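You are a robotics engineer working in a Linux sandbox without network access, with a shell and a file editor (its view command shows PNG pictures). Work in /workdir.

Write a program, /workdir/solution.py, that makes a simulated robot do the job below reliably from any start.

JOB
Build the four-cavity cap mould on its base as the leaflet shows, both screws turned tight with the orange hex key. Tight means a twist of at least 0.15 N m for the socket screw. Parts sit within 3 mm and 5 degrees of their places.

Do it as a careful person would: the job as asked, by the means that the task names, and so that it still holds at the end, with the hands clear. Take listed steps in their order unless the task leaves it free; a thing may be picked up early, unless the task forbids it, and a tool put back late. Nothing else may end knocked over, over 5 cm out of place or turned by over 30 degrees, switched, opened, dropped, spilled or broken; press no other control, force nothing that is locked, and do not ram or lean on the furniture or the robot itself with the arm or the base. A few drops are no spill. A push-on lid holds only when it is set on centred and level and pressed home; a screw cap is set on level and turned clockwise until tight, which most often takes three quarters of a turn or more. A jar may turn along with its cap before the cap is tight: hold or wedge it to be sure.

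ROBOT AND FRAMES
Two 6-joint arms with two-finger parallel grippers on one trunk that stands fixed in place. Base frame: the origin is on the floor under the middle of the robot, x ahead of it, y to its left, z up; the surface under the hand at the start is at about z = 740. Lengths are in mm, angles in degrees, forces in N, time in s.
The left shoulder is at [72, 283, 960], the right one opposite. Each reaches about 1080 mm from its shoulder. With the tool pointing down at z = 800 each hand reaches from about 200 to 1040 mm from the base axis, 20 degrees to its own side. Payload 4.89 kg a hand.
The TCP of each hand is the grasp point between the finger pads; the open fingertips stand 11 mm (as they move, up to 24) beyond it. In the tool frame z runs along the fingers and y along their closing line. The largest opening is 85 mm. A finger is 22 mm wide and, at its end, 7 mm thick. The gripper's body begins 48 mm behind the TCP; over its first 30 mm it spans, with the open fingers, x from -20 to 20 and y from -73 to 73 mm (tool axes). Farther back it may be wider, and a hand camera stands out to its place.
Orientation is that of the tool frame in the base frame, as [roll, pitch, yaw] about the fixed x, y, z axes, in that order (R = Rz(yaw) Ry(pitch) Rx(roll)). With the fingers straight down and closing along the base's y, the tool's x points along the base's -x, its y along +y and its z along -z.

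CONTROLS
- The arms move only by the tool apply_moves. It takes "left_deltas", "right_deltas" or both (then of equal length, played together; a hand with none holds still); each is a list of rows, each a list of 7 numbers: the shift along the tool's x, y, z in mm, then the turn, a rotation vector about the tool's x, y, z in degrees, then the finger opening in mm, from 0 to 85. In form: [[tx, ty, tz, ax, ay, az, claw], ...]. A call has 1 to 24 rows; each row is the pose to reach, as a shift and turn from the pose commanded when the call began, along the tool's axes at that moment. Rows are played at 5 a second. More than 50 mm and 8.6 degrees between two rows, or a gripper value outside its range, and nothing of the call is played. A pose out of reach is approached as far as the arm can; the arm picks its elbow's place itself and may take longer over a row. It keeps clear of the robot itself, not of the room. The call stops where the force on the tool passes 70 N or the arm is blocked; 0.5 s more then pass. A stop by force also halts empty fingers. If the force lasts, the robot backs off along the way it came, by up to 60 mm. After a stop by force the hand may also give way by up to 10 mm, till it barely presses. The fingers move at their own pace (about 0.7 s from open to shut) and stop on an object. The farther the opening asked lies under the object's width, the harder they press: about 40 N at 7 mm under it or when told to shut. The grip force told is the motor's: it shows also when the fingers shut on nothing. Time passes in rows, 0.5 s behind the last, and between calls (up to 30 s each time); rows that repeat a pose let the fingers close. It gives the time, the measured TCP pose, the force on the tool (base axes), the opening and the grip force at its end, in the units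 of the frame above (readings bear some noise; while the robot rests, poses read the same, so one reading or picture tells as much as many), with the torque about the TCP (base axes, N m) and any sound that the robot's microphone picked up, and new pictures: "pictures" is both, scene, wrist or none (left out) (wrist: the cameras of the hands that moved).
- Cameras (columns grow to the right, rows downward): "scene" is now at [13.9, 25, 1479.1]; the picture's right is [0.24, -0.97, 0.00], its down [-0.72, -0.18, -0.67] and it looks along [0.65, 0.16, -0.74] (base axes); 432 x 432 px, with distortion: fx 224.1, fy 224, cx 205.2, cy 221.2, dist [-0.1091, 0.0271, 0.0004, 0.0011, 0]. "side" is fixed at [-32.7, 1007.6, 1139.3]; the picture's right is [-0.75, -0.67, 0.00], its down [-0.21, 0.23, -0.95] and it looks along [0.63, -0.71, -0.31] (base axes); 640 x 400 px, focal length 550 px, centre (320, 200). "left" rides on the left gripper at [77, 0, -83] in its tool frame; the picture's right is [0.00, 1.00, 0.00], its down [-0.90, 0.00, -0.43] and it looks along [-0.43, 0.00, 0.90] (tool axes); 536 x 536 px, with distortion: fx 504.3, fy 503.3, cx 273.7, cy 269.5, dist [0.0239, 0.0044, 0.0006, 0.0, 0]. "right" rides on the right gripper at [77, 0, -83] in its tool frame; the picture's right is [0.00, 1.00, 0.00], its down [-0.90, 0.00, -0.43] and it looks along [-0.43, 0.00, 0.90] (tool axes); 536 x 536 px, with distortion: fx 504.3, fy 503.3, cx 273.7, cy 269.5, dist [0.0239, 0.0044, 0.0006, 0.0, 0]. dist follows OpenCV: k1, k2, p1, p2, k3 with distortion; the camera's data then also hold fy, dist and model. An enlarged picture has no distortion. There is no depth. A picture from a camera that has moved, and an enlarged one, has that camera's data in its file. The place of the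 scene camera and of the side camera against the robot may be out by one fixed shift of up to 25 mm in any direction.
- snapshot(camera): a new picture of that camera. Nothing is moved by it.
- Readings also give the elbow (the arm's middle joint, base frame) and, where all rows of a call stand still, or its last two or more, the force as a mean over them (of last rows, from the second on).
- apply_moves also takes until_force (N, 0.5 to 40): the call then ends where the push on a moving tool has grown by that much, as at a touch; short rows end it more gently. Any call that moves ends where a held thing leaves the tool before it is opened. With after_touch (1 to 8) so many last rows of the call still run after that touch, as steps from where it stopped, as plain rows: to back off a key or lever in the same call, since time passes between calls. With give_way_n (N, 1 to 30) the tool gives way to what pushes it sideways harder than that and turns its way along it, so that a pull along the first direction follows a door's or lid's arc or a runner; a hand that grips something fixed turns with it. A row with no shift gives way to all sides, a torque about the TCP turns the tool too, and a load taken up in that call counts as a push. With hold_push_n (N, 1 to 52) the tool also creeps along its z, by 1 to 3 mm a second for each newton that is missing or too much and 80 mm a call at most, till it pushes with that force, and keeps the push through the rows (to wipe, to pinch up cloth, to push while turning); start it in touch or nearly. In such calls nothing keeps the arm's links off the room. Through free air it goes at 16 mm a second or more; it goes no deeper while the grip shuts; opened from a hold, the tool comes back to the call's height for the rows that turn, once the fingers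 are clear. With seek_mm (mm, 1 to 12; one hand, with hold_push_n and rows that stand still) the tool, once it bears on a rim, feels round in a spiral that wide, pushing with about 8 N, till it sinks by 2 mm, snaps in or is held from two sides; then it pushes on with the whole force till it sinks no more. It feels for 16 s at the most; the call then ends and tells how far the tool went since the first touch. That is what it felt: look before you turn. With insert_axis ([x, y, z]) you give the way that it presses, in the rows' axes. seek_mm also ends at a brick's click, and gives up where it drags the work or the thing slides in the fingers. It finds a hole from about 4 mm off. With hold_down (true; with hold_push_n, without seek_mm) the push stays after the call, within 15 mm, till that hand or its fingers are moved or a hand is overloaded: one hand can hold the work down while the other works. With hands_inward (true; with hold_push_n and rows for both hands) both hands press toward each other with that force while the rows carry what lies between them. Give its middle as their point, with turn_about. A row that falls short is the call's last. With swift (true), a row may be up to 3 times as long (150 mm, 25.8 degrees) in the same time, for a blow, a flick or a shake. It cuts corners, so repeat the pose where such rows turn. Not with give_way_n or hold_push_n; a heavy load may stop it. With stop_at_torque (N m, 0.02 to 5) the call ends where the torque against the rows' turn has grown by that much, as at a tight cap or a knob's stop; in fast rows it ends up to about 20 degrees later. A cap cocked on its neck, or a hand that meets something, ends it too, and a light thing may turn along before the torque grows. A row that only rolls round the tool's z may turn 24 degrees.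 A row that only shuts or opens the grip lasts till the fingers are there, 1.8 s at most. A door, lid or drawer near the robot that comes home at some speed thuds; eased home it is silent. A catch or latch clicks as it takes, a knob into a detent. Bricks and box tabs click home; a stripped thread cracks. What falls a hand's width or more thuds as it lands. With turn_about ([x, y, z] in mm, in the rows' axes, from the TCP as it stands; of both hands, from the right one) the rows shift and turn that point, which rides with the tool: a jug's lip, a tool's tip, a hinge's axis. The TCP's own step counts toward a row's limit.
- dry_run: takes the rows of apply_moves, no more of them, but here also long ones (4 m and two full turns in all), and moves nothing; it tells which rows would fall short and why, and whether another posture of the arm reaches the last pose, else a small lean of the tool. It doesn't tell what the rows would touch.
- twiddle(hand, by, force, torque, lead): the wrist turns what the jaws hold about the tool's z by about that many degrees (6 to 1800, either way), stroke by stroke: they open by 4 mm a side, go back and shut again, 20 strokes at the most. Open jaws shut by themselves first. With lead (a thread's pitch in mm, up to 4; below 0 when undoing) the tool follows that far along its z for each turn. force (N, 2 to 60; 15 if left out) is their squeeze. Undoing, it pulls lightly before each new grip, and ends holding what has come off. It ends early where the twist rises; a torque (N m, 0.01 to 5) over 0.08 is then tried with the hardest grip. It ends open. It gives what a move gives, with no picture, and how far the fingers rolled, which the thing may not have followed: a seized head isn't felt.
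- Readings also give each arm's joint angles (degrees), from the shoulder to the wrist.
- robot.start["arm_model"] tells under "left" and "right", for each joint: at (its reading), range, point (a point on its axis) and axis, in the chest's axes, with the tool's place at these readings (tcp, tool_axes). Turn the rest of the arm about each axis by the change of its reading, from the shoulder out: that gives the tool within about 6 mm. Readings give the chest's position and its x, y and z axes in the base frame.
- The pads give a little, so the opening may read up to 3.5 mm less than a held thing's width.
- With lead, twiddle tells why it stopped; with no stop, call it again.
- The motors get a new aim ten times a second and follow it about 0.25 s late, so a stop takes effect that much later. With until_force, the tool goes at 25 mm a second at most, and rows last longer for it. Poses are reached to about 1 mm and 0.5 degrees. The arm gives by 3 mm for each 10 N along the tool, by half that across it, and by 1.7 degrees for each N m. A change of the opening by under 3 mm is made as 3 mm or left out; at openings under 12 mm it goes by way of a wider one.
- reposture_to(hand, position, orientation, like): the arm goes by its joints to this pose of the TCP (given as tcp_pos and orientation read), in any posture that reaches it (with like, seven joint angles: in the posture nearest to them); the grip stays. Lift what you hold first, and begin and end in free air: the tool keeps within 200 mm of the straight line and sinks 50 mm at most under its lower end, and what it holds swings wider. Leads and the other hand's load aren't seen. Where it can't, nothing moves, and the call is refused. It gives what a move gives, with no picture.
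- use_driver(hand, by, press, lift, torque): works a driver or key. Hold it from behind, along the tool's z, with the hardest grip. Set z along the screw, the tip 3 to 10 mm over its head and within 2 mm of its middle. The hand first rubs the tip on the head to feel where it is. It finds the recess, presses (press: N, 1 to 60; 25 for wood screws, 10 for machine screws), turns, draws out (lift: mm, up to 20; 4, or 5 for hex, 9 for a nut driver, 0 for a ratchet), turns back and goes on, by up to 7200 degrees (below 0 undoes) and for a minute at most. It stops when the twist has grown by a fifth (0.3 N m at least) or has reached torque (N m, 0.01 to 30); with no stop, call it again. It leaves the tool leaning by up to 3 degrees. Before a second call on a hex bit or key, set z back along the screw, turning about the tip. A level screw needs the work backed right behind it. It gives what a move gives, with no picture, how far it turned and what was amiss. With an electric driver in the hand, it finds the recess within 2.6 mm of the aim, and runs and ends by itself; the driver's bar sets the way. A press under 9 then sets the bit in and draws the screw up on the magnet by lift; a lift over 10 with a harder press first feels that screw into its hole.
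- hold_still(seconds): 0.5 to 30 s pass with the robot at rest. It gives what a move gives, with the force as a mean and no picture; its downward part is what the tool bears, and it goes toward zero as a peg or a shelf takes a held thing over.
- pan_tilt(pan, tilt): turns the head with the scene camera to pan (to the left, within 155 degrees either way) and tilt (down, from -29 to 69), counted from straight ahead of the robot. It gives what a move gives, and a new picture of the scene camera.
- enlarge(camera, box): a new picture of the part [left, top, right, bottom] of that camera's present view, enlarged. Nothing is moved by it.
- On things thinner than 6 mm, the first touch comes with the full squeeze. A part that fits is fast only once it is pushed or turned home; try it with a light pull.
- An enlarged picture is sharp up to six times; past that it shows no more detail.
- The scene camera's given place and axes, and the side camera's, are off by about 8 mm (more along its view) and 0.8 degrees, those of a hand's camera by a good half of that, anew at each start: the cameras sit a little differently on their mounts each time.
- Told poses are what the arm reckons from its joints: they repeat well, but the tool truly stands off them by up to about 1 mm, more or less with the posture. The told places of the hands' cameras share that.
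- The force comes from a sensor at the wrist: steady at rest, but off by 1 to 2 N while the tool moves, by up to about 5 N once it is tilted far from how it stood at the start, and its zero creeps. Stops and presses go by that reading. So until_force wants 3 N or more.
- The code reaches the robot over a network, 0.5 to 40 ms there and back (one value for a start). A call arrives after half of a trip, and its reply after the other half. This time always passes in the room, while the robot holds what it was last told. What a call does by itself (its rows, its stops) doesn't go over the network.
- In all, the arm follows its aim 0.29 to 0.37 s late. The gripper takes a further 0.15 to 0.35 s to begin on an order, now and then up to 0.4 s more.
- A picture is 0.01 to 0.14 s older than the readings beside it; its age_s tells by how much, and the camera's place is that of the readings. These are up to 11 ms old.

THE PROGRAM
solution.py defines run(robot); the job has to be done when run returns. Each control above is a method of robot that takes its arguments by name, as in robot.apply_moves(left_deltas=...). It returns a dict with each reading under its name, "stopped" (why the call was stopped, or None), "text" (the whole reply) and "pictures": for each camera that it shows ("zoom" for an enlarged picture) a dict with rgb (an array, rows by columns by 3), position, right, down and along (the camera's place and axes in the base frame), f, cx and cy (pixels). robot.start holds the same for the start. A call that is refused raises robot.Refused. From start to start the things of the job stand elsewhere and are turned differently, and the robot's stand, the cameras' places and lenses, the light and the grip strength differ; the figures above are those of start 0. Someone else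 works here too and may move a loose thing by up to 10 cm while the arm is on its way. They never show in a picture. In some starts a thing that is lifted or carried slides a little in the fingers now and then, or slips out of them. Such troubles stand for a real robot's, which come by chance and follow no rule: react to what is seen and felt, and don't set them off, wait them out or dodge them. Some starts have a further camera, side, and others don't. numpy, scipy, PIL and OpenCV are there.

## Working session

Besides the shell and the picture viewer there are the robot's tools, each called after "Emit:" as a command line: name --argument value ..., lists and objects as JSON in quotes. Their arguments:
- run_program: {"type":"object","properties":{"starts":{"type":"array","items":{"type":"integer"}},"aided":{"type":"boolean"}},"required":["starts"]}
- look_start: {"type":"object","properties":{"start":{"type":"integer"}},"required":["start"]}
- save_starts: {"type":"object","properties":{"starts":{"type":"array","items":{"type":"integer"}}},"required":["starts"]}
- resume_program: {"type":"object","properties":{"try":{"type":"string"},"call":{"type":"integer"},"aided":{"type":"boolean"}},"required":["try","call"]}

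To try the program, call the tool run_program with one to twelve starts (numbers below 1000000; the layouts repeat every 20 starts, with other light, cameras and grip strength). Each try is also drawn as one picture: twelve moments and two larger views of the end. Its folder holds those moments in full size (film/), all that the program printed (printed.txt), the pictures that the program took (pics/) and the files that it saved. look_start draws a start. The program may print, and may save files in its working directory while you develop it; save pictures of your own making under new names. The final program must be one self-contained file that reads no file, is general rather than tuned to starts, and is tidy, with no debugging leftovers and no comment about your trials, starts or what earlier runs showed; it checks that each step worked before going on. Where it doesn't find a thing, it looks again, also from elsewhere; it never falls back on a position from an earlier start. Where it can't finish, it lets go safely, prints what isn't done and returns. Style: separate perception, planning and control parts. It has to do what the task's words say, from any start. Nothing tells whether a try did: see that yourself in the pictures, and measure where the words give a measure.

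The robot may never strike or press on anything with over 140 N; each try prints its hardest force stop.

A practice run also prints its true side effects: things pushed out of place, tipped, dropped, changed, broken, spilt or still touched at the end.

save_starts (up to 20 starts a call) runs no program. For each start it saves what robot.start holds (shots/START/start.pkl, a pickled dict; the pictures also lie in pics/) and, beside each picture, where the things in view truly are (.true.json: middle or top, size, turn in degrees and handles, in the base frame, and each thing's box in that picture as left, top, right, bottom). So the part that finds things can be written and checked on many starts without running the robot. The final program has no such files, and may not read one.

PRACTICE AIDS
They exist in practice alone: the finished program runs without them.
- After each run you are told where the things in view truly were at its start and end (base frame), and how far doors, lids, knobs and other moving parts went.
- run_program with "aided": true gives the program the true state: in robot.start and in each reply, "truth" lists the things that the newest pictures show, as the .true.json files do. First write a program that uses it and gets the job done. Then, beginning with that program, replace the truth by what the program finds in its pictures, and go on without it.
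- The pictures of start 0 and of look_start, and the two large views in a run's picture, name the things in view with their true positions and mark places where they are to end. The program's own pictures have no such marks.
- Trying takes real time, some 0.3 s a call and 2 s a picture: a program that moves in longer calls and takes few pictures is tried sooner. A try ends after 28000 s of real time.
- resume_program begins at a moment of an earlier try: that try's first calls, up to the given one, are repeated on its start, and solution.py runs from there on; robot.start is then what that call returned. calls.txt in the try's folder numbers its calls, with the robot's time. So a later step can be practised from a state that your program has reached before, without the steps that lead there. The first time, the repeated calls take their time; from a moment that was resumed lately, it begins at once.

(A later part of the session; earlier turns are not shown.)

```bash
cd /workdir && cat src/40_planning.py src/50_control.py
```

```text
# ======================================================================================
# Planning
# ======================================================================================

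ROW_SHIFT, ROW_TURN = 42.0, 8.0  # the longest step between two poses of a path
JOINT_RANGES = np.array([[-170, 170], [-95, 112], [-180, 180], [12, 164], [-66, 273], [-170, 170], [-175, 175]])


class Mishap(Exception):
    """A step did not work out."""


@dataclass(frozen=True)
class Posture:
    """One arm with its wrist folded one way. Flipped, it reaches nearer to its own axis."""

    side: str
    flipped: bool = False

    @property
    def outward(self):
        return 1.0 if self.side == "left" else -1.0

    @property
    def root(self):
        return np.array([60.0, 420.0 * self.outward, 960.0])

    def wrist(self, tool):
        """The azimuth of the arm's plane and the end of the forearm."""
        centre = apply(tool, [0, 0, -242.0])
        spread = max(length((centre - self.root)[:2]), 134.0)
        azimuth = bearing(centre - self.root) + self.outward * np.degrees(np.arcsin(134.0 / spread))
        link = unit(np.cross(tool[:3, 2], turn(z=azimuth)[:3, 1])) * (-1 if self.flipped else 1)
        return azimuth, link, centre - 100.0 * link

    def housings(self, tool):
        """The middles of the two wrist joints next to the forearm."""
        azimuth, _, forearm_end = self.wrist(tool)
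        return forearm_end, forearm_end + 127.0 * self.outward * turn(z=azimuth)[:3, 1]

    def joints(self, tool):
        azimuth, link, forearm_end = self.wrist(tool)
        ahead, across = turn(z=azimuth)[:3, :2].T
        x, z = (forearm_end - self.root) @ ahead, (forearm_end - self.root)[2]
        elbow = np.arccos(np.clip((x * x + z * z - 425**2 - 392**2) / (2 * 425 * 392), -1, 1))
        shoulder = np.arctan2(x, z) - np.arctan2(392 * np.sin(elbow), 425 + 392 * np.cos(elbow))
        pitch = np.degrees(shoulder + elbow + np.arctan2(link[2], link @ ahead))
        yaw = np.degrees(np.arccos(self.outward * tool[:3, 2] @ across)) * (-1 if self.flipped else 1)
        roll = self.outward * bearing(-link @ tool[:3, :2])
        return np.array([-self.outward * azimuth, np.degrees(shoulder), 0.0, np.degrees(elbow),
                         wrap(pitch - 104) + 104, wrap(180 - yaw), roll])

    def slack(self, tool):
        """How many degrees the joint nearest to its end has left; below 0 the pose is out of reach."""
        joints = self.joints(tool)
        return min((joints - JOINT_RANGES[:, 0]).min(), (JOINT_RANGES[:, 1] - joints).min())

    def heading_for(self, position, roll):
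        """The heading at which the last joint reads roll, the tool pointing down."""
        return self.wrist(tool_down(position, 0))[0] + self.outward * roll + (180 if self.flipped else 0)

    def above(self, pose):
        return tool_down(pose[:3, 3] + 30 * UP, self.heading_for(pose[:3, 3], 0.0))

    def around(self, radius, azimuth, height, roll=0.0):
        """A pose so far from the arm's axis and so many degrees to its own side."""
        position = [*(self.root + radius * turn(z=self.outward * azimuth)[:3, 0])[:2], height]
        return tool_down(position, self.heading_for(position, roll))

    def sweep(self, start, goal):
        """A path round the arm's axis, the hand turning the way that its last joint allows."""
        ends = []
        for tool in (start, goal):
            lean, heading = lean_and_heading(tool)
            offset = tool[:3, 3] - self.root
            usual = self.wrist(tool)[0] + self.outward * self.joints(tool)[6] + (180 if self.flipped else 0)
            ends.append([length(offset[:2]), bearing(offset), offset[2], usual + wrap(heading - usual), *lean])
        change = np.abs(np.subtract(*ends))
        arc = np.radians(change[1]) * max(ends[0][0], ends[1][0])
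        rows = int(1 + max(length([change[0], arc, change[2]]) / ROW_SHIFT, (change[3] + length(change[4:])) / ROW_TURN))
        return [shift(*self.root + apply(turn(z=angle), [radius, 0, z])) @ turn(*lean) @ tool_down([0, 0, 0], heading)
                for radius, angle, z, heading, *lean in np.linspace(*ends, rows + 1)]


POSTURES = {Posture("left"): 0.0, Posture("right"): 1.5, Posture("left", True): 12.0, Posture("right", True): 13.0}


def raised(pose, height):
    return shift(z=height) @ pose


def straight(start, goal, row_shift=ROW_SHIFT):
    """The poses after the start on the straight way to the goal."""
    step = step_of(inverse(start) @ goal)
    rows = int(1 + max(length(step[:3]) / row_shift, length(step[3:]) / ROW_TURN))
    return [start @ motion(step * share) for share in np.arange(1, rows + 1) / rows]


class Hand:
    """The room that a hand takes up, with what it holds: balls in the tool frame."""

    def __init__(self, posture, opening, held=None):
        self.posture = posture
        sections = np.concatenate([finger_sections(opening, side) for side in (-1, 1)], axis=1)
        points = [sections.reshape(-1, 3), ((sections[1:] + sections[:-1]) / 2).reshape(-1, 3)]
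        if held:
            points.append(apply(held.pose, held.shape.edges(np.array([0, 0, 1000.0]))[::3, 0]))
        points = np.vstack(points)
        body = [[80, 0, -98, 30], [0, -10, -110, 38], [0, 10, -110, 38], [0, 0, -150, 42], [0, 0, -195, 45], [0, 0, -242, 60]]
        self.balls = np.vstack([np.c_[points, np.zeros(len(points))], body])

    def room(self, tools, things, horizon=30.0):
        """The least gap to the things over all these poses of the tool."""
        centres = np.array([np.vstack([apply(tool, self.balls[:, :3]), *self.posture.housings(tool)]) for tool in tools])
        radii = np.r_[self.balls[:, 3], 55, 55]
        resting_arm = Thing(PARKED_ARM, shift(195, -400 * self.posture.outward, 960))
        return min([horizon] + [(thing.distance(centres, horizon + 60) - radii).min() for thing in [resting_arm, *things]])

    def lowest(self, tool):
        return (apply(tool, self.balls[:, :3])[:, 2] - self.balls[:, 3]).min()


def route(hand, start, goal, things, floor):
    """Up, across above the floor and clear of all things, and down."""
    for height in min(start[2, 3], goal[2, 3]) + np.arange(0, 400, 15):
        across = hand.posture.sweep(*[raised(tool, max(0, height - tool[2, 3])) for tool in (start, goal)])
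        if (min(hand.lowest(tool) for tool in across) >= floor and hand.room(across, things) >= 22
                and min(hand.posture.slack(tool) for tool in across) > 0):
            up = straight(start, across[0]) if height > start[2, 3] else []
            down = straight(across[-1], goal) if height > goal[2, 3] else []
            return up + across[1:] + down
    raise Mishap("there is no clear way")


@dataclass
class Grasp:
    posture: Posture
    hold: np.ndarray  # the pose of the thing in the tool frame
    spin: float  # of the hand about the thing's own axis
    opening: float
    cost: float

    def tool(self, pose):
        return pose @ turn(z=self.spin) @ inverse(self.hold)


def usual_holds(shape):
    """Poses of an upright thing in the tool frame: the plain one, then those for tight corners."""
    if shape.round:
        variants = [(0, 0), (4, 0), (-4, 0), (0, 12), (0, -12), (0, 24), (0, -24)]
    else:
        variants = [(offset, 0) for offset in ((-5, 0, -12) if shape is KEY else (0, 15, -15))]
    return [inverse(shift(offset, 0, shape.grip_level + 0.19 * abs(tilt)) @ turn(y=180 + tilt)
                    @ shift(z=-fingertips(shape.grip_width))) for offset, tilt in variants]


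def grasps(posture, thing, others, holds, roll=0.0, refused=()):
    """The ways for this arm to have its fingers round a thing, coming from above; the best first."""
    found = []
    for rank, (hold, gap) in enumerate(product(holds, (16, 8))):
        opening = thing.shape.grip_width + gap
        hand = Hand(posture, opening)
        for spin in range(0, 360, 15 if thing.shape.round else 180):
            grasp = Grasp(posture, hold, spin, opening, POSTURES[posture] + rank / 2)
            tool = grasp.tool(thing.pose)
            slack = min(posture.slack(tool), posture.slack(raised(tool, 100 if posture.flipped else 170)))
            last_joint = posture.joints(tool)[6]
            if slack < 1.5 or abs(last_joint) > 163:
                continue
            room = hand.room([raised(tool, height) for height in (0, 15, 35, 60, 90)], others)
            if room > 1.0:
                hidden = not unhidden(thing.top[None], apply(raised(tool, 60), CAMERA[:3, 3]), others)[0]
                failures = sum(posture == by and apart(tool, goal) < 90 for by, goal in refused)
                grasp.cost += 20 / room + 15 / slack + 20 * hidden + 15 * failures + abs(last_joint - roll) / 100
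                found.append(grasp)
        if any(grasp.cost < POSTURES[posture] + rank / 2 + 5 for grasp in found):
            break
    return sorted(found, key=lambda grasp: grasp.cost)


def view_pose(target, heading, tilt, distance):
    """The tool pose from which the hand's camera has the target in the middle of its picture."""
    tool = tool_down([0, 0, 0], heading, tilt)
    return shift(*np.subtract(target, apply(tool @ CAMERA, [0, 0, distance]))) @ tool


def calibration_poses(posture, target, things):
    """Close views of a target from all round, the hand upright and leaning by turns."""
    hand, poses = Hand(posture, WIDE_OPEN), []
    for roll, tilt in ((135, 22), (67, 0), (0, 22), (-67, 0), (-135, 22)):
        trials = [view_pose(target, posture.heading_for(target, roll), tilt, distance) for distance in range(190, 400, 30)]
        poses += [tool for tool in trials if posture.slack(tool) > 4 and hand.room([tool], things, 40) >= 40][:1]
    return poses


def survey_poses(side, table, round_number):
    """High views of one half of the table; each further round looks from between the earlier ones."""
    spots = ([(620, -60), (330, -60), (360, -320), (620, -320)] if side == "right"
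             else [(360, 620), (620, 600), (620, 260), (330, 260)])
    dx, dy, heading = [(0, 0, 0), (60, -110, 30), (90, 110, -30)][round_number % 3]
    return [view_pose([x + dx, y + dy, table], heading, 12 if x > 500 else 25, 515) for x, y in spots]


class Bench:
    """What is known of the table and of the things on it."""

    def __init__(self):
        self.table = 740.0
        self.things = []  # all but what a hand holds
        self.mould = []  # the base and the parts fitted to it
        self.bare = np.zeros((0, 3))  # spots of the table (x, y, reach of the bare wood around)

    def all(self, shape):
        return [thing for thing in self.things if thing.shape is shape]

    def loose(self, shape):
        return [thing for thing in self.all(shape) if thing not in self.mould]

    def besides(self, *things):
        return [other for other in self.things if other not in things]

    def missing(self):
        kit = {LEAFLET: 1, BASE: 1, RETAINER: 1, STRIPPER: 1, CAVITY: 1, HOLDER: 1, **LOOSE}
        return {shape: count - len(self.all(shape)) for shape, count in kit.items() if len(self.all(shape)) < count}

    def holder_group(self):
        """The holder, and what stands in it."""
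        holder = self.all(HOLDER)[0]
        return [holder] + [thing for thing in self.besides(holder) if holder.distance(thing.pose[:3, 3][None], 1)[0] < -2]

    def top_plate(self):
        return [thing for thing in self.mould if not thing.shape.round][-1]

    def seat_pose(self, seat):
        pose = self.top_plate().pose @ shift(x=seat.x)
        return level([*pose[:2, 3], self.table + seat.level], bearing(pose[:2, 0]))

    def map_wood(self, views):
        plan = Plan(views, self.table, 5.0)
        reach = 5.0 * cv2.distanceTransform(np.uint8(plan.share(WOOD) > 0.4), cv2.DIST_L2, 5)
        spots = np.dstack([plan.points[..., :2], reach])[::4, ::4].reshape(-1, 3)
        self.bare = spots[spots[:, 2] > 10]

    def free_places(self, shape, near):
        """Poses on the table with room for a thing and the fingers around it, the nearest first."""
        outline = shape.edges(np.array([0, 0, 1000.0]))[::4, 0]
        spots = self.bare[self.bare[:, 2] > 30, :2]
        for spot, yaw in product(sorted(spots, key=lambda spot: length(spot - near[:2])),
                                 [0] if shape.round else range(0, 180, 30)):
            pose = level([*spot, self.table], yaw)
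            points = apply(pose, outline)
            if (all(thing.distance(points, 22).min() >= 22 for thing in self.things)
                    and length(points[:, None, :2] - self.bare[:, :2]).min(1).max() < 18):
                yield pose


def move_things(things, move):
    for thing in things:
        thing.pose = move @ thing.pose


# ======================================================================================
# Control
# ======================================================================================

GIVE = 0.3  # mm that the arm yields along the tool for each newton


class Arm:
    """Moves one arm. Rows count from the pose last commanded, so that pose is kept track of."""

    def __init__(self, robot, side):
        self.robot, self.side, self.reading = robot, side, robot.start
        self.camera, self.claw = Camera(), WIDE_OPEN
        self.bias = np.zeros(3)
        picture = robot.start["pictures"].get(side) or robot.snapshot(camera=side)["pictures"][side]
        self.bias = (told_pose(picture) @ inverse(CAMERA))[:3, 3] - self.pose[:3, 3]
        self.commanded, self.agreements = self.pose, 1

    def read(self, name):
        return np.array(self.reading[f"{self.side}_{name}"], float)

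    @property
    def pose(self):
        pose = shift(*self.read("tcp_pos") + self.bias)
        pose[:3, :3] = Rotation.from_euler("xyz", self.read("orientation"), degrees=True).as_matrix()
        return pose

    @property
    def posture(self):
        return Posture(self.side, bool(self.read("joint angles")[5] < 0))

    @property
    def opening(self):
        return float(self.read("grip_width"))

    def play(self, poses, **options):
        """One call through these poses. Tells whether the last of them was reached."""
        rows = [[*map(float, step_of(inverse(self.commanded) @ pose)), float(self.claw)] for pose in poses]
        self.reading = self.robot.apply_moves(**{f"{self.side}_deltas": rows}, **options)
        miss = step_of(inverse(poses[-1]) @ self.pose)
        on_track = length(miss[:3]) < 1.3 and length(miss[3:]) < 0.8 and not self.reading["stopped"]
        self.agreements = min(self.agreements + 1, 8) if on_track and "hold_push_n" not in options else 1
        self.commanded = poses[-1] @ motion(miss / self.agreements)
        return length(miss[:3]) < 6 and length(miss[3:]) < 3

    def follow(self, path, **options):
        """Along a path of any length, coming to rest at its end."""
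        path = path + path[-1:]
        return all(self.play(path[first:first + 21], **options) for first in range(0, len(path), 21))

    def glide(self, goal, row_shift=25.0):
        return self.follow(straight(self.commanded, goal, row_shift))

    def feel(self, goal, force, row_shift=4.0):
        """Straight toward a pose, until it is reached or something is touched."""
        path = straight(self.commanded, goal, max(row_shift, length(goal[:3, 3] - self.commanded[:3, 3]) / 23))
        self.play(path, until_force=force)

    def seek(self, radius, force, direction):
        """Pushes, and feels round for the hole."""
        axis = [float(value) for value in direction @ self.commanded[:3, :3]]
        self.play([self.commanded] * 4, hold_push_n=force, seek_mm=radius, insert_axis=axis)

    def set_claw(self, opening):
        self.claw = min(opening, WIDE_OPEN)
        self.play([self.commanded])

    def flip_wrist(self):
        """Changes to the other posture, the tool ending where it is."""
        like = Posture(self.side, not self.posture.flipped).joints(self.pose)
        self.reading = self.robot.reposture_to(hand=self.side, position=self.read("tcp_pos").tolist(),
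                                               orientation=self.read("orientation").tolist(), like=like.tolist())
        self.commanded, self.agreements = self.pose, 1

    def look(self):
        return View(self.robot.snapshot(camera=self.side)["pictures"][self.side], self.camera, self.opening)

    def look_closer(self, view, point, radius):
        """An enlarged view of what lies around a point of the present view."""
        half = np.clip(radius / view.pixel_size(point), 45, view.size.min() / 2)
        middle = np.clip(view.project(point), half, view.size - half)
        box = [int(value) for value in np.r_[middle - half, middle + half]]
        return View(self.robot.enlarge(camera=self.side, box=box)["pictures"]["zoom"], self.camera, self.opening)
```

```bash
cd /workdir && cat src/60_skills.py src/70_job.py dev.py build.py ed.py
```

```text
# ======================================================================================
# Skills: looking and handling, each step checked
# ======================================================================================

SEEN = 0.45  # the least edge support of a thing that counts as found
HOME = 1.5  # how near to its level a part must come to count as seated


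class Worker:
    """Both arms, one working at a time, and what they know of the bench."""

    def __init__(self, robot):
        self.robot, self.bench = robot, Bench()
        self.arms = {side: Arm(robot, side) for side in ("left", "right")}
        self.arm = self.arms["left"]
        self.held = None  # a thing, its pose in the tool frame
        self.surveyed = []
        self.refused = []  # (posture, goal) of the moves that fell short

    # ---- getting about ----

    def hand(self):
        return Hand(self.arm.posture, self.arm.opening if self.held else self.arm.claw, self.held)

    def travel(self, goal):
        floor = self.bench.table + (65 if self.bench.all(BASE) else 275)
        path = route(self.hand(), self.arm.commanded, goal, self.bench.things, floor)
        arrived = self.arm.follow(path)
        if not arrived and not self.arm.reading["stopped"]:
            self.refused.append((self.arm.posture, goal))
        self.checked(arrived)

    def glide(self, goal):
        self.checked(self.arm.glide(goal))

    def checked(self, arrived=True):
        if self.held and self.arm.opening < 4:
            name, self.held = self.held.shape.name, None
            raise Mishap(f"the {name} slipped out of the fingers")
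        if not arrived:
            raise Mishap(f"the {self.arm.side} arm fell short ({self.arm.reading['stopped'] or 'out of reach'})")

    def park(self):
        self.travel(self.arm.posture.around(400, 62, self.bench.table + 330))

    def use(self, posture):
        if posture.side != self.arm.side:
            self.park()
            self.arm = self.arms[posture.side]
        for radius, roll in product((330, 400), (90, -90)):
            if self.arm.posture != posture:
                self.travel(self.arm.posture.around(radius, 10, self.bench.table + 200, roll))
                with suppress(self.robot.Refused):
                    self.arm.flip_wrist()
        if self.arm.posture != posture:
            raise Mishap("the wrist could not be flipped")

    # ---- finding things ----

    def survey(self, round_number):
        """Looks over the whole table with both hands."""
        views = []
        for side in sorted(self.arms, key=lambda side: side == self.arm.side):
            self.use(Posture(side))
            self.arm.claw = WIDE_OPEN
            for tool in survey_poses(side, self.bench.table, round_number):
                with suppress(Mishap):
                    self.travel(tool)
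                    views.append(self.arm.look())
            if self.arm.camera.wood is None:
                self.arm.camera.learn_wood([view for view in views if view.camera is self.arm.camera])
        return views

    def take_stock(self):
        bench = self.bench
        for round_number in range(3):
            self.surveyed += self.survey(round_number)
            bench.things += discover(self.surveyed, bench.missing(), bench.table, bench.things)
            if not bench.missing():
                break
        bench.map_wood(self.surveyed)
        bench.mould = bench.all(BASE)
        if not bench.mould:
            raise Mishap("the mould base was not found")

    def calibrate(self):
        """Measures how the working hand's camera sits, by views of a large thing from all round."""
        bench, camera = self.bench, self.arm.camera
        views = [view for view in self.surveyed if view.camera is camera]
        choices = [calibration_poses(self.arm.posture, thing.top, bench.things)
                   for thing in bench.all(BASE) + bench.all(HOLDER)]
        for tool in max(choices, key=len):
            self.travel(tool)
            views.append(self.arm.look())
        landmarks = [thing for thing in bench.things if thing.shape not in (LEAFLET, KEY, PILLAR)]
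        moves = calibrate(camera, views, landmarks)
        for thing, move in zip(landmarks, moves):
            riders = bench.holder_group() if thing.shape is HOLDER else []
            move_things([thing] + [rider for rider in riders if rider not in landmarks], move)
        bench.table = bench.mould[0].pose[2, 3]

    def refit(self, view, things, reach):
        """Updates things that stand on the table together. Tells whether they were seen."""
        others = self.bench.besides(*things) + (moved([self.held], view.tool) if self.held else [])
        fit = on_table(view, things, reach, others)
        self.note("refit", things[0].shape.name, fit)
        if fit.support < SEEN or (things[0].shape.round and face_share(view, moved(things, fit.move)[0]) < 0.3):
            return False
        move_things(things, fit.move)
        return True

    def trim(self, view, thing, height, leeway):
        """Updates a thing that has a little play in its seat, about a point on its axis."""
        others = self.bench.besides(thing) + (moved([self.held], view.tool) if self.held else [])
        fit = Locator(view, [thing], thing.pose @ shift(z=height), leeway, others).best()
        self.note("trim", thing.shape.name, fit)
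        if fit.support >= SEEN:
            move_things([thing], fit.move)
        return fit.support >= SEEN

    def search(self, shape, near, known):
        """Looks for a thing that is not where it was: from above the spot, then everywhere."""
        table = self.bench.table
        if self.arm.posture.flipped:
            self.use(Posture(self.arm.side))
        self.arm.claw = WIDE_OPEN
        with suppress(Mishap):
            self.travel(view_pose([*near[:2], table], self.arm.posture.heading_for(near, 0), 20, 420))
            if found := discover([self.arm.look()], {shape: 1}, table, known):
                return found[0]
        for round_number in range(3):
            if found := discover(self.survey(round_number), {shape: 1}, table, known):
                return found[0]
        raise Mishap(f"the {shape.name} was not found")

    def confirm(self, thing):
        """Updates a thing from the present view, or else searches for it. Tells whether it was here."""
        view = self.arm.look()
        racked = self.bench.holder_group() if self.bench.all(HOLDER) else []
        group = racked if thing in racked else [thing]
        if not self.refit(view, group, 10.0):
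            found = self.search(group[0].shape, group[0].middle, self.bench.besides(*group))
            move_things(group, found.pose @ inverse(group[0].pose))
            return False
        if thing in racked[1:]:
            leeway = {PILLAR: [1, 1, 0, 4, 4, 0], KEY: [1, 1, 0, 4, 4, 8], SPRUE: [2, 2, 0, 0, 0, 0]}[thing.shape]
            if not self.trim(view, thing, 15.0, leeway):
                raise Mishap(f"the {thing.shape.name} was not seen in the holder")
        return True

    def check_hold(self, view):
        """Measures how the held thing sits in the fingers; it may have slid or swung."""
        held = self.held
        if held.shape.round:
            view = self.arm.look_closer(view, apply(view.tool, held.middle), length(held.shape.bounds[1] * [1, 0, 0.5]) + 14)
        if held.shape is KEY:
            self.arm.look_closer(view, apply(view.tool, held.pose[:3, 3]), 20)
        pivot = view.tool @ shift(z=(fingertips(held.shape.grip_width) + held.top[2]) / 2)
        near, far = [Locator(view, moved([held], view.tool), pivot, leeway, held=True).best()
                     for leeway in ([1.5, 1, 1, 1, 2, 0 if held.shape.round else 1], [10, 1, 10, 1, 32, 0 if held.shape.round else 1])]
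        fit = far if far.support > near.support + 0.06 else near
        self.note("hold", held.shape.name, near, far, pivot=pivot)
        if fit.support < 0.3:
            raise Mishap(f"the {held.shape.name} was not made out in the fingers")
        held.pose = inverse(view.tool) @ fit.move @ view.tool @ held.pose

    # ---- picking up and setting down ----

    def best_grasp(self, thing, postures):
        others, holds = self.bench.besides(thing), usual_holds(thing.shape)
        options = [grasp for posture in postures for grasp in grasps(posture, thing, others, holds, 0.0, self.refused)[:1]]
        return min(options, default=None, key=lambda grasp: grasp.cost + (grasp.posture != self.arm.posture))

    def pick(self, thing, postures):
        shape = thing.shape
        clear = shape.height - shape.grip_level + 6
        for _ in range(4):
            grasp, expected = self.best_grasp(thing, postures), thing.pose
            if not grasp:
                raise Mishap(f"no hand can get at the {shape.name}")
            self.use(grasp.posture)
            self.arm.claw = grasp.opening
            self.travel(raised(grasp.tool(thing.pose), clear + (40 if shape.round else 60)))
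            if self.confirm(thing) and apart(thing.pose, expected) < 6:
                break
        else:
            raise Mishap(f"the {shape.name} does not stay in its place")
        tool = grasp.tool(thing.pose)
        self.arm.feel(grasp.tool(thing.pose @ shift(z=clear)), 6)
        self.arm.feel(tool, 6)
        if self.arm.pose[2, 3] > tool[2, 3] + 2.5:
            raise Mishap(f"the fingers met something beside the {shape.name}")
        self.arm.set_claw(0)
        if abs(self.arm.opening - shape.grip_width + 0.7) > 2.5:
            self.arm.set_claw(grasp.opening)
            raise Mishap(f"the fingers did not close on the {shape.name}")
        hold = inverse(self.arm.pose) @ thing.pose @ turn(z=grasp.spin)
        self.bench.things.remove(thing)
        self.held = Thing(shape, shift(*(hold - grasp.hold)[:3, 3] * [1, 0, 1]) @ grasp.hold)
        self.glide(grasp.tool(thing.pose @ shift(z=45)))

    def placings(self, posture, shape, hold, pose):
        options = grasps(posture, Thing(shape, pose), self.bench.things, [hold], self.arm.read("joint angles")[6],
                         self.refused)
        return sorted(options, key=lambda grasp: grasp.cost + 3 * (grasp.spin % 180 != 0))

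    def best_placing(self, pose):
        options = self.placings(self.arm.posture, self.held.shape, self.held.pose, pose)
        if not options:
            raise Mishap(f"the hand cannot bring the {self.held.shape.name} to its place")
        return options[0]

    def let_go(self, pose, opening):
        """Opens the fingers and rises clear. Gives the thing, now on the bench."""
        thing, self.held = Thing(self.held.shape, pose), None
        self.bench.things.append(thing)
        self.arm.set_claw(opening)
        self.glide(raised(self.arm.commanded, thing.shape.height - thing.shape.grip_level + 55))
        return thing

    def height_over(self, pose):
        return (self.arm.pose @ self.held.pose)[2, 3] - pose[2, 3]

    def push_in(self, pose, placing, lead):
        """Lowers the held thing into its hole, or over its pin, until it is home."""
        tool = placing.tool(pose)
        self.glide(raised(tool, lead + 5))
        self.arm.feel(raised(tool, -3), 6, 2.0)
        self.note("touch", self.height_over(pose))
        for radius in (3, 4, 5):
            self.checked()
            if self.height_over(pose) > HOME:
                self.arm.seek(radius, 15, -UP)
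                self.note("seek", self.height_over(pose), (self.arm.pose - tool)[:2, 3])
        self.checked()
        if abs(gap := self.height_over(pose)) > HOME:
            self.glide(raised(self.arm.commanded, lead + 10 - gap))
            raise Mishap(f"the {self.held.shape.name} stopped {gap:.1f} mm from its level")

    def set_aside(self, takers):
        """Stands the held thing on a free spot of the table, where one of these postures can take it."""
        shape = self.held.shape
        for pose in self.bench.free_places(shape, self.arm.pose[:3, 3]):
            options = self.placings(self.arm.posture, shape, self.held.pose, pose)
            if options and any(posture.slack(posture.above(pose)) > 10 for posture in takers):
                tool = options[0].tool(pose)
                self.travel(raised(tool, 70))
                self.check_hold(self.arm.look())
                options[0].hold = self.held.pose
                self.glide(raised(options[0].tool(pose), 55))
                self.arm.feel(raised(options[0].tool(pose), -3), 4)
                self.checked()
                if self.height_over(pose) > 2 * HOME:
                    raise Mishap(f"something lies where the {shape.name} was to be set down")
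                return self.let_go(pose, options[0].opening)
        raise Mishap(f"there is no free spot for the {shape.name}")

    # ---- fitting parts ----

    def fetch(self, seat):
        """Picks up a loose part for the seat, with an arm that can take it there."""
        bench, shape = self.bench, seat.shape
        if not bench.loose(shape):
            bench.things.append(self.search(shape, self.arm.pose[:3, 3], bench.things))
        thing = min(bench.loose(shape), key=lambda thing: apart(thing.pose, self.arm.pose))
        able = [posture for posture in POSTURES if self.placings(posture, shape, usual_holds(shape)[0], bench.seat_pose(seat))]
        if not self.best_grasp(thing, able):
            self.pick(thing, POSTURES)
            thing = self.set_aside(able)
        self.pick(thing, able)

    def check_mould(self, view):
        bench = self.bench
        if not self.refit(view, bench.mould, 4.0):
            raise Mishap("the mould is not where it was")
        if bench.top_plate().shape is not BASE:
            self.trim(view, bench.top_plate(), 0.0, [1.5, 1.5, 0, 0, 0, 0.6])

    def insert(self, seat):
        bench, shape = self.bench, seat.shape
        placing = self.best_placing(bench.seat_pose(seat))
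        above = raised(placing.tool(bench.seat_pose(seat)), seat.lead + 35)
        asides = [above @ shift(x=-20)] if shape.round else [above @ shift(y=side * 65) for side in (-1, 1)]
        lookout = max(asides, key=lambda tool: min(self.hand().room([tool], bench.things), 5 * self.arm.posture.slack(tool)))
        while self.hand().room([lookout], bench.things) < 12:
            lookout = raised(lookout, 10)
        self.travel(lookout)
        view = self.arm.look()
        self.check_hold(view)
        self.check_mould(view)
        pose, placing.hold = bench.seat_pose(seat), self.held.pose
        self.glide(raised(placing.tool(pose), self.height_over(pose)))
        self.push_in(pose, placing, seat.lead)
        thing = self.let_go(pose, placing.opening)
        view = self.arm.look()
        self.check_mould(view)
        bench.mould.append(thing)
        self.trim(view, thing, 0.0, [2, 2, 0, 0, 0, 0 if shape.round else 1])

    def install(self, seat):
        if not self.held:
            self.fetch(seat)
        self.insert(seat)

    # ---- the key ----

    def key_tool(self, tip, roll):
        """The tool pose that holds the key upright with its tip here."""
        heading = self.arm.posture.heading_for(tip, roll)
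        return level(tip, heading) @ inverse(self.held.pose)

    def turn_key(self, tip, angle, **options):
        """Turns the hand clockwise about the upright through the tip. Tells whether it got round."""
        for _ in range(2):
            start = shift(*-tip) @ self.arm.commanded
            if not self.arm.play([level(tip, -share * angle / 2) @ start for share in np.arange(1, 19) / 18], **options):
                return False
        return True

    def tighten(self, screw):
        bench = self.bench
        if not self.held:
            self.pick(bench.all(KEY)[0], [posture for posture in POSTURES if not posture.flipped])
        arm = self.arm
        roll = 150 * arm.posture.outward
        self.travel(self.key_tool(screw.top + 45 * UP, roll))
        view = arm.look()
        self.check_hold(view)
        self.check_mould(view)
        head = screw.top
        for _ in range(9):
            self.glide(self.key_tool(head + 5 * UP, roll))
            arm.feel(self.key_tool(head - 12 * UP, roll), 4, 2.0)
            self.note("key touch", self.height_over(level(head)))
            self.turn_key(head, 300, hold_push_n=8, stop_at_torque=2 * TIGHT_TORQUE)
            self.checked()
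            depth, resisted = -self.height_over(level(head)), "torque grew" in (arm.reading["stopped"] or "")
            self.note("stroke", depth, resisted, arm.read("force"), arm.read("wrist_torque"))
            self.glide(raised(arm.pose, depth + 8))
            if resisted and depth > SCREW_TRAVEL + SOCKET_DEPTH - HOME:
                screw.pose = raised(screw.pose, -SCREW_TRAVEL)
                return
            if depth < 2.5:
                raise Mishap("the key did not enter the screw")
            self.checked(arm.follow(arm.posture.sweep(arm.commanded, self.key_tool(head + 7 * UP, roll))))
        raise Mishap("the screw does not come tight")

    def put_key_back(self):
        bench = self.bench
        slot = dict(IN_HOLDER)[KEY]
        holder = bench.all(HOLDER)[0]
        placing = self.best_placing(holder.pose @ slot)
        self.travel(raised(placing.tool(holder.pose @ slot), 75) @ shift(x=-15))
        view = self.arm.look()
        self.check_hold(view)
        if not self.refit(view, bench.holder_group(), 6.0):
            raise Mishap("the holder is not where it was")
        pose, placing.hold = holder.pose @ slot, self.held.pose
        self.glide(raised(placing.tool(pose), 55))
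        self.push_in(pose, placing, 29)
        self.let_go(pose, placing.opening)

    def note(self, *values, **named):
        pass


# ======================================================================================
# The job
# ======================================================================================


def persist(worker, step, attempts=4):
    for attempt in range(1, attempts + 1):
        try:
            return step()
        except Mishap as mishap:
            if attempt == attempts:
                raise
            print(f"{mishap}; trying again")


def prepare(worker):
    worker.take_stock()
    for side in ("right", "left"):
        worker.use(Posture(side))
        worker.calibrate()


def steps_of(worker):
    def fitting(seats):
        return [(f"fit the {seat.shape.name}", partial(worker.install, seat)) for seat in seats]

    return ([("find the parts", partial(prepare, worker))] + fitting(BEFORE_TIGHTENING)
            + [("tighten a screw", lambda n=n: worker.tighten(worker.bench.all(SCREW)[n])) for n in range(2)]
            + [("put the key back", worker.put_key_back)] + fitting(AFTER_TIGHTENING))


def run(robot):
    worker = Worker(robot)
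    steps = steps_of(worker)
    for done, (_, step) in enumerate(steps):
        try:
            persist(worker, step)
        except (Mishap, robot.Refused) as mishap:
            print(f"Stopped: {mishap}. Not done: " + ", ".join(name for name, _ in steps[done:]))
            return
    worker.park()
    print("The mould is built.")
# ---------------- development tail ----------------
import pickle, time, os, json
np.set_printoptions(precision=2, suppress=True, linewidth=200)
CFG = json.load(open('/workdir/cfg.json'))
SHAPES = {s.name: s for s in list(globals().values()) if isinstance(s, Shape)}


class Counted:
    def __init__(self, robot):
        self._r, self.n = robot, 0
    def __getattr__(self, name):
        a = getattr(self._r, name)
        if name in ('start', 'Refused'):
            return a
        def call(**k):
            self.n += 1
            r = a(**k)
            if r.get('stopped') and 'force on the tool changed' not in r['stopped'] and 'sank' not in r['stopped'] or 'out of reach' in r['text'] or 'sound' in r['text']:
                print('   !', self.n, ' | '.join(l for l in r['text'].split('\n') if not l.startswith(('left_', 'right_', 'chest', 'head', 'time')))[:260])
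            return r
        return call


def _note(self, *values, pivot=None):
    out = []
    for v in values:
        if isinstance(v, Fit):
            p = self.arm.pose if pivot is None else pivot
            out.append('%.2f/%d %s' % (v.support, v.count, step_of(inverse(p) @ v.move @ p).round(2) + 0))
        else:
            out.append('%.2f' % v if isinstance(v, float) else str(v)[:60])
    print('  ', self.robot.n, *out)
    if values[0] in ('hold', 'refit', 'trim'):
        LOG.append((self.robot.n, values[:2], _state(self)))
Worker.note = _note
LOG = []


def _state(w):
    b = w.bench
    return dict(table=b.table, things=[(t.shape.name, t.pose) for t in b.things], mould=[b.things.index(t) for t in b.mould], bare=b.bare,
                side=w.arm.side, held=w.held and (w.held.shape.name, w.held.pose), n=w.robot.n, opening=w.arm.opening,
                arms={s: dict(cam=dict(a.camera.__dict__), claw=a.claw, bias=a.bias, commanded=a.commanded, agreements=a.agreements) for s, a in w.arms.items()})


def _restore(w, st):
    b = w.bench
    b.table, b.bare = st['table'], st['bare']
    b.things = [Thing(SHAPES[n], p) for n, p in st['things']]
    b.mould = [b.things[i] for i in st['mould']]
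    w.arm, w.held, w.robot.n = w.arms[st['side']], st['held'] and Thing(SHAPES[st['held'][0]], st['held'][1]), st['n']
    for s, d in st['arms'].items():
        d = dict(d)
        w.arms[s].camera.__dict__.update(d.pop('cam'))
        w.arms[s].__dict__.update(d)


_steps_of, _run = steps_of, run


def steps_of(worker):
    steps = list(enumerate(_steps_of(worker)))
    if CFG.get('resume'):
        _restore(worker, pickle.load(open(f"/workdir/runs/{CFG['resume']}/states.pkl", 'rb'))[CFG['step']])
        steps = steps[CFG['step']:]
    steps = [s for s in steps if s[0] < CFG.get('until', 99)]
    states = {}
    def wrapped(i, name, step):
        def go():
            states.setdefault(i, _state(worker))
            pickle.dump(states, open('states.pkl', 'wb'))
            print(f"#{i} {name} call {worker.robot.n} t {worker.arm.reading['time']} {worker.arm.side}")
            try:
                step()
            finally:
                states[i + 1] = _state(worker)
                pickle.dump(states, open('states.pkl', 'wb'))
                pickle.dump(LOG, open('log.pkl', 'wb'))
            if i == 0:
                print('table', worker.bench.table, [step_of(a.camera.mount) for a in worker.arms.values()], [a.bias for a in worker.arms.values()], worker.bench.missing())
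        return go
    return [(name, wrapped(i, name, step)) for i, (name, step) in steps]


def run(robot):
    import io, contextlib, traceback
    t = time.time()
    with open('log.txt', 'w', buffering=1) as f, contextlib.redirect_stdout(f):
        try:
            _run(Counted(robot))
        except Exception:
            print('CRASH', traceback.format_exc()[-1200:])
    lines = open('log.txt').read().split('\n')
    print('\n'.join(l[:200] for l in lines if l and not l.startswith(('  ', '#', 'table')))[-900:], '| seeks', sum(' seek ' in l for l in lines), '| real %.0f s' % (time.time() - t))
import glob,sys
parts=sorted(glob.glob('/workdir/src/[0-9]*.py'))
text=''.join(open(p).read() for p in parts).rstrip()+'\n'
open('/workdir/sol.py','w').write(text)
if len(sys.argv)>1:
    for extra in sys.argv[1:]:
        if extra!='final': text+='\n\n'+open(extra).read()
    open('/workdir/solution.py','w').write(text)
def sub(path,*pairs):
    p='/workdir/src/'+[f for f in __import__('os').listdir('/workdir/src') if f.startswith(path)][0] if path[0].isdigit() else path
    s=open(p).read()
    for a,b in zip(pairs[::2],pairs[1::2]):
        if isinstance(a,tuple):
            assert s.count(a[0])==1,(s.count(a[0]),a[0]);i=s.index(a[0]);j=s.index(a[1],i+1) if a[1] else len(s);s=s[:i]+b+s[j:]
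        else:
            assert s.count(a)==1,(s.count(a),a);s=s.replace(a,b)
    open(p,'w').write(s)
```

```bash
cd /workdir && cat dbg.py && ls runs | tail -8 && grep -n "" runs/020_start27/log.txt | sed -n '/#6/,$p' | cut -c1-170 | head -90
```

```text
import numpy as np,cv2,pickle,json,glob,time
from sol import *
np.set_printoptions(precision=2,suppress=True,linewidth=170)
def draw(view,things,others=(),held=False,scale=1,crop=None,col=(0,255,0),img=None,text=None):
    im=cv2.resize(view.rgb[...,::-1],None,fx=scale,fy=scale,interpolation=cv2.INTER_CUBIC) if img is None else img
    if things:
        e=visible_edges(view,things,others,held)
        for p in (view.project(e[:,0])+.5)*scale: cv2.circle(im,(int(p[0]),int(p[1])),1 if scale>1 else 0,col,-1)
    if crop:
        c=((view.project(things[0].middle)+.5)*scale).astype(int);im=cv2.copyMakeBorder(im,*[crop]*4,0);c=np.clip(c,0,536*scale)
        im=im[c[1]+crop//2:c[1]+crop//2+crop,c[0]+crop//2:c[0]+crop//2+crop].copy()
    if text: cv2.putText(im,text,(3,14),0,.45,(0,255,255))
    return im
def sheet(ims,cols,out='/workdir/tmp/a.png'):
    ims=list(ims)
    while len(ims)%cols: ims.append(np.zeros_like(ims[0]))
    cv2.imwrite(out,np.vstack([np.hstack(ims[i:i+cols]) for i in range(0,len(ims),cols)]))
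def truth(n):
    return json.load(open(glob.glob(f'/workdir/shots/{n%20}/pics/*scene.true.json')[0]))['things']
def survey(n):
    d=pickle.load(open(glob.glob(f'/workdir/runs/*_start{n}/survey.pkl')[-1],'rb'))
    cams={'left':Camera(),'right':Camera()};views=[View(p,cams[p['side']],85) for p in d]
    for c in cams.values(): c.learn_wood([v for v in views if v.camera is c])
    return views
def picture(path):
    p=json.load(open(path.replace('.png','.json')));p['rgb']=cv2.imread(path)[...,::-1].copy();return p
def cam1():
    cam=Camera();cam.mount=motion([3.9,3.87,-8.92,.49,.34,-.14]);cam.calibrated=True
    cam.learn_wood([View(p,cam,85) for p in pickle.load(open('/workdir/runs/003_start1/views.pkl','rb'))]);return cam
SHAPES={s.name:s for s in list(globals().values()) if isinstance(s,Shape)}
def logs(run): return pickle.load(open(f'/workdir/runs/{run}/log.pkl','rb'))
def moment(run,n,which=-1,zoom=False,log=None):
    """view, things, mould, held (base frame) for the note at call n"""
    st=[s for k,_,s in (log or logs(run)) if k==n][which]
    cam=Camera();cam.__dict__.update(st['arms'][st['side']]['cam'])
    name='zoom' if zoom else st['side']
    f=[p for k,p in picfiles(run) if k<=n and p.endswith(name+'.png')][-1]
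    v=View(picture(f),cam,st['opening']);things=[Thing(SHAPES[a],p) for a,p in st['things']]
    return v,things,[things[i] for i in st['mould']],([Thing(SHAPES[st['held'][0]],v.tool@st['held'][1])] if st['held'] else [])
def show(run,ns,cols=3,scale=1.2,zoom=False):
    ims=[]
    for n in ns:
        v,things,mould,held=moment(run,n,zoom=zoom)
        im=draw(v,things,held,scale=scale,text=f'{run} {n}')
        if held: draw(v,held,held=True,scale=scale,img=im,col=(255,0,255))
        ims.append(im)
    if cols: sheet(ims,cols)
    return ims
def picfiles(run):
    import re
    ns=[int(re.match(r'\D*(\d+)',l).group(1)) for l in open(f'/workdir/runs/{run}/calls.txt') if 'snapshot' in l or 'enlarge' in l]
    fs=sorted([f for f in glob.glob(f'/workdir/runs/{run}/pics/*.png') if '/000_' not in f],key=lambda f:int(f.split('/')[-1].split('_')[0]))
    return list(zip(ns[-len(fs):],fs))
019_start1
019_start22
019_start27
019_start28
020_start1
020_start22
020_start27
020_start28
42:#6 fit the socket screw call 134 t 303.1 left
43:   138 refit socket screw 0.81/85 [0.71 0.16 0.   0.   0.   0.  ]
44:   145 hold socket screw 0.64/88 [-0.72 -0.09  0.15  0.19 -0.2   0.  ] 0.66/88 [-1.47 -0.16  1.12  0.1   0.13  0.  ]
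45:   145 refit mould base 0.87/372 [-0.15  0.3   0.    0.    0.   -0.06]
46:   145 trim core retainer plate 0.85/131 [ 0.45 -0.01  0.    0.    0.    0.05]
47:   148 touch -0.55
48:   151 refit mould base 0.87/418 [0.03 0.04 0.   0.   0.   0.03]
49:   151 trim core retainer plate 0.84/133 [ 0.34  0.01  0.    0.    0.   -0.05]
50:   151 trim socket screw 0.65/70 [-0.03  0.27  0.    0.    0.    0.  ]
51:#7 fit the socket screw call 151 t 336.7 left
52:   154 refit socket screw 0.79/65 [-0.85 -0.8   0.    0.    0.    0.  ]
53:   162 hold socket screw 0.68/87 [-0.65 -0.07  0.19  0.01 -0.21  0.  ] 0.73/85 [-1.25 -0.14  1.05 -0.06  0.01  0.  ]
54:   162 refit mould base 0.79/508 [-0.66 -0.3   0.    0.    0.    0.04]
55:   162 trim core retainer plate 0.75/170 [-0.06  0.01  0.    0.    0.   -0.02]
56:   165 touch 0.20
57:   168 refit mould base 0.76/599 [ 0.37 -0.03  0.    0.    0.   -0.09]
58:   168 trim core retainer plate 0.77/169 [0.12 0.01 0.   0.   0.   0.01]
59:   168 trim socket screw 0.64/69 [ 0.4  -0.16  0.    0.    0.    0.  ]
60:#8 tighten a screw call 168 t 367.2 left
61:   170 refit holder 0.83/368 [0.56 0.42 0.   0.   0.   0.14]
62:   170 trim hex key 0.97/75 [-0.79 -1.57 -0.02 -0.44  0.34  0.42]
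63:   177 hold hex key 0.84/71 [-0.22  0.05  0.72  0.46 -0.75  0.11] 0.82/73 [-0.56  0.01  1.45  0.45 -0.75  0.09]
64:   177 refit mould base 0.72/910 [-0.7   0.47  0.    0.    0.    0.12]
65:   177 trim core retainer plate 0.72/283 [-0.7  -0.26  0.    0.    0.    0.  ]
66:   179 key touch -0.85
67:   181 stroke 5.47 False [-1.6  1.4  7.7] [0.11 0.29 0.01]
68:   186 key touch -5.46
69:   188 stroke 6.47 False [1.2 3.  6.5] [ 0.26 -0.13  0.01]
70:   193 key touch -1.71
71:   195 stroke 6.71 False [1.9 0.3 0. ] [-0.02 -0.11  0.02]
72:   200 key touch 3.34
73:   202 stroke -2.20 False [0.2 0.7 6.6] [-0.05  0.07  0.01]
74:the key did not enter the screw; trying again
75:#8 tighten a screw call 203 t 463.1 left
76:   207 hold hex key 0.73/76 [ 0.4   0.39  1.36 -0.2   2.76 -0.25] 0.83/44 [  0.24  -0.24   0.7    0.   -22.25   0.1 ]
77:   207 refit mould base 0.70/828 [ 0.26 -0.14  0.    0.    0.    0.01]
78:   207 trim core retainer plate 0.68/300 [ 0.92 -0.06  0.01  0.    0.    0.18]
79:   209 key touch -11.77
80:   ! 210 left joints allow a turn about the tool's z of: [190.0, -160.0] | stopped in row 17 (left hand): the torque grew by the amount asked; the commanded pose is no
81:   210 stroke 26.29 True [ 1.7 -2.8  0. ] [-0.35  0.29  0.18]
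82:#9 tighten a screw call 211 t 482.7 left
83:   215 hold hex key 0.81/44 [-0.29  0.14 -0.13 -0.11 -0.72  0.29] 0.84/30 [ 1.52  0.   -5.22 -0.33 -6.43  0.67]
84:   215 refit mould base 0.74/876 [ 0.49  0.01  0.2   0.09  0.   -0.22]
85:   215 trim core retainer plate 0.78/266 [-0.33  0.31 -0.13  0.04  0.   -0.09]
86:   217 key touch -12.21
87:   218 stroke 28.01 False [ 2.6 -1.   1.6] [0.   0.47 0.12]
88:   223 key touch -11.91
89:   224 stroke 28.20 False [ 2.5 -2.7  5. ] [0.02 0.56 0.11]
90:   229 key touch -11.61
91:   230 stroke 27.91 False [ 2.3 -1.7  2.3] [0.08 0.39 0.05]
92:   235 key touch -11.71
93:   236 stroke 27.81 False [ 3.2 -1.5  3.2] [0.14 0.41 0.04]
94:   241 key touch -12.51
95:   242 stroke 28.21 False [ 2.7 -0.8  3.2] [0.03 0.48 0.09]
96:   247 key touch -11.71
97:   248 stroke 27.81 False [ 2.5 -1.5  2.8] [0.08 0.44 0.05]
98:   253 key touch -11.61
99:   254 stroke 27.71 False [ 2.9 -1.2  2.1] [0.03 0.38 0.08]
100:   259 key touch -12.11
101:   260 stroke 28.01 False [ 2.5 -1.6  4.2] [0.05 0.41 0.09]
102:   265 key touch -11.71
103:   266 stroke 28.11 False [ 3.1 -0.2  3.2] [0.08 0.46 0.07]
104:the screw does not come tight; trying again
105:#9 tighten a screw call 269 t 630.8 left
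106:   272 hold hex key 0.83/44 [-0.81  0.01 -0.24  0.06 -0.21  0.01] 0.80/44 [-0.61  0.   -0.81  0.   -1.18  0.02]
107:   272 refit mould base 0.71/886 [-0.12 -0.35 -0.06 -0.16  0.    0.36]
108:   272 trim core retainer plate 0.78/275 [-0.24 -0.12 -0.11 -0.19  0.    0.42]
109:   274 key touch -12.09
110:   275 stroke 27.70 False [ 2.1 -0.3  0.5] [0.01 0.32 0.09]
111:   280 key touch -11.70
112:   281 stroke 27.80 False [ 2.3 -0.4  0.1] [0.06 0.28 0.07]
113:   286 key touch -11.49
114:   287 stroke 27.19 False [ 2.9 -0.4 -0.2] [0.08 0.34 0.06]
115:   292 key touch -11.99
116:   293 stroke 27.80 False [ 1.9 -0.1  1.1] [0.01 0.24 0.08]
117:   298 key touch -11.50
118:   299 stroke 26.90 False [ 2.7 -0.4  0. ] [0.06 0.31 0.08]
119:   304 key touch -11.60
120:   305 stroke 27.30 False [ 3.  -0.2  0.2] [0.03 0.32 0.09]
121:   310 key touch -12.19
122:   311 stroke 27.50 False [ 2.7 -0.9  2. ] [-0.01  0.43  0.12]
123:   316 key touch -11.59
124:   317 stroke 27.00 False [ 3.  -0.3  0.9] [0.04 0.41 0.09]
125:   322 key touch -11.90
126:   323 stroke 27.30 False [ 2.8  0.  -0.2] [0.02 0.33 0.1 ]
127:the screw does not come tight; trying again
128:#9 tighten a screw call 326 t 773.5 left
129:   329 hold hex key 0.79/44 [-0.77 -0.01 -0.26  0.02 -0.4   0.09] 0.81/31 [  2.49  -0.36  -9.85  -0.53 -20.82   0.71]
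130:   329 refit mould base 0.74/882 [-0.13  0.02 -0.06  0.03  0.   -0.08]
131:   329 trim core retainer plate 0.78/268 [-0.14 -0.01 -0.06 -0.04  0.    0.08]
```

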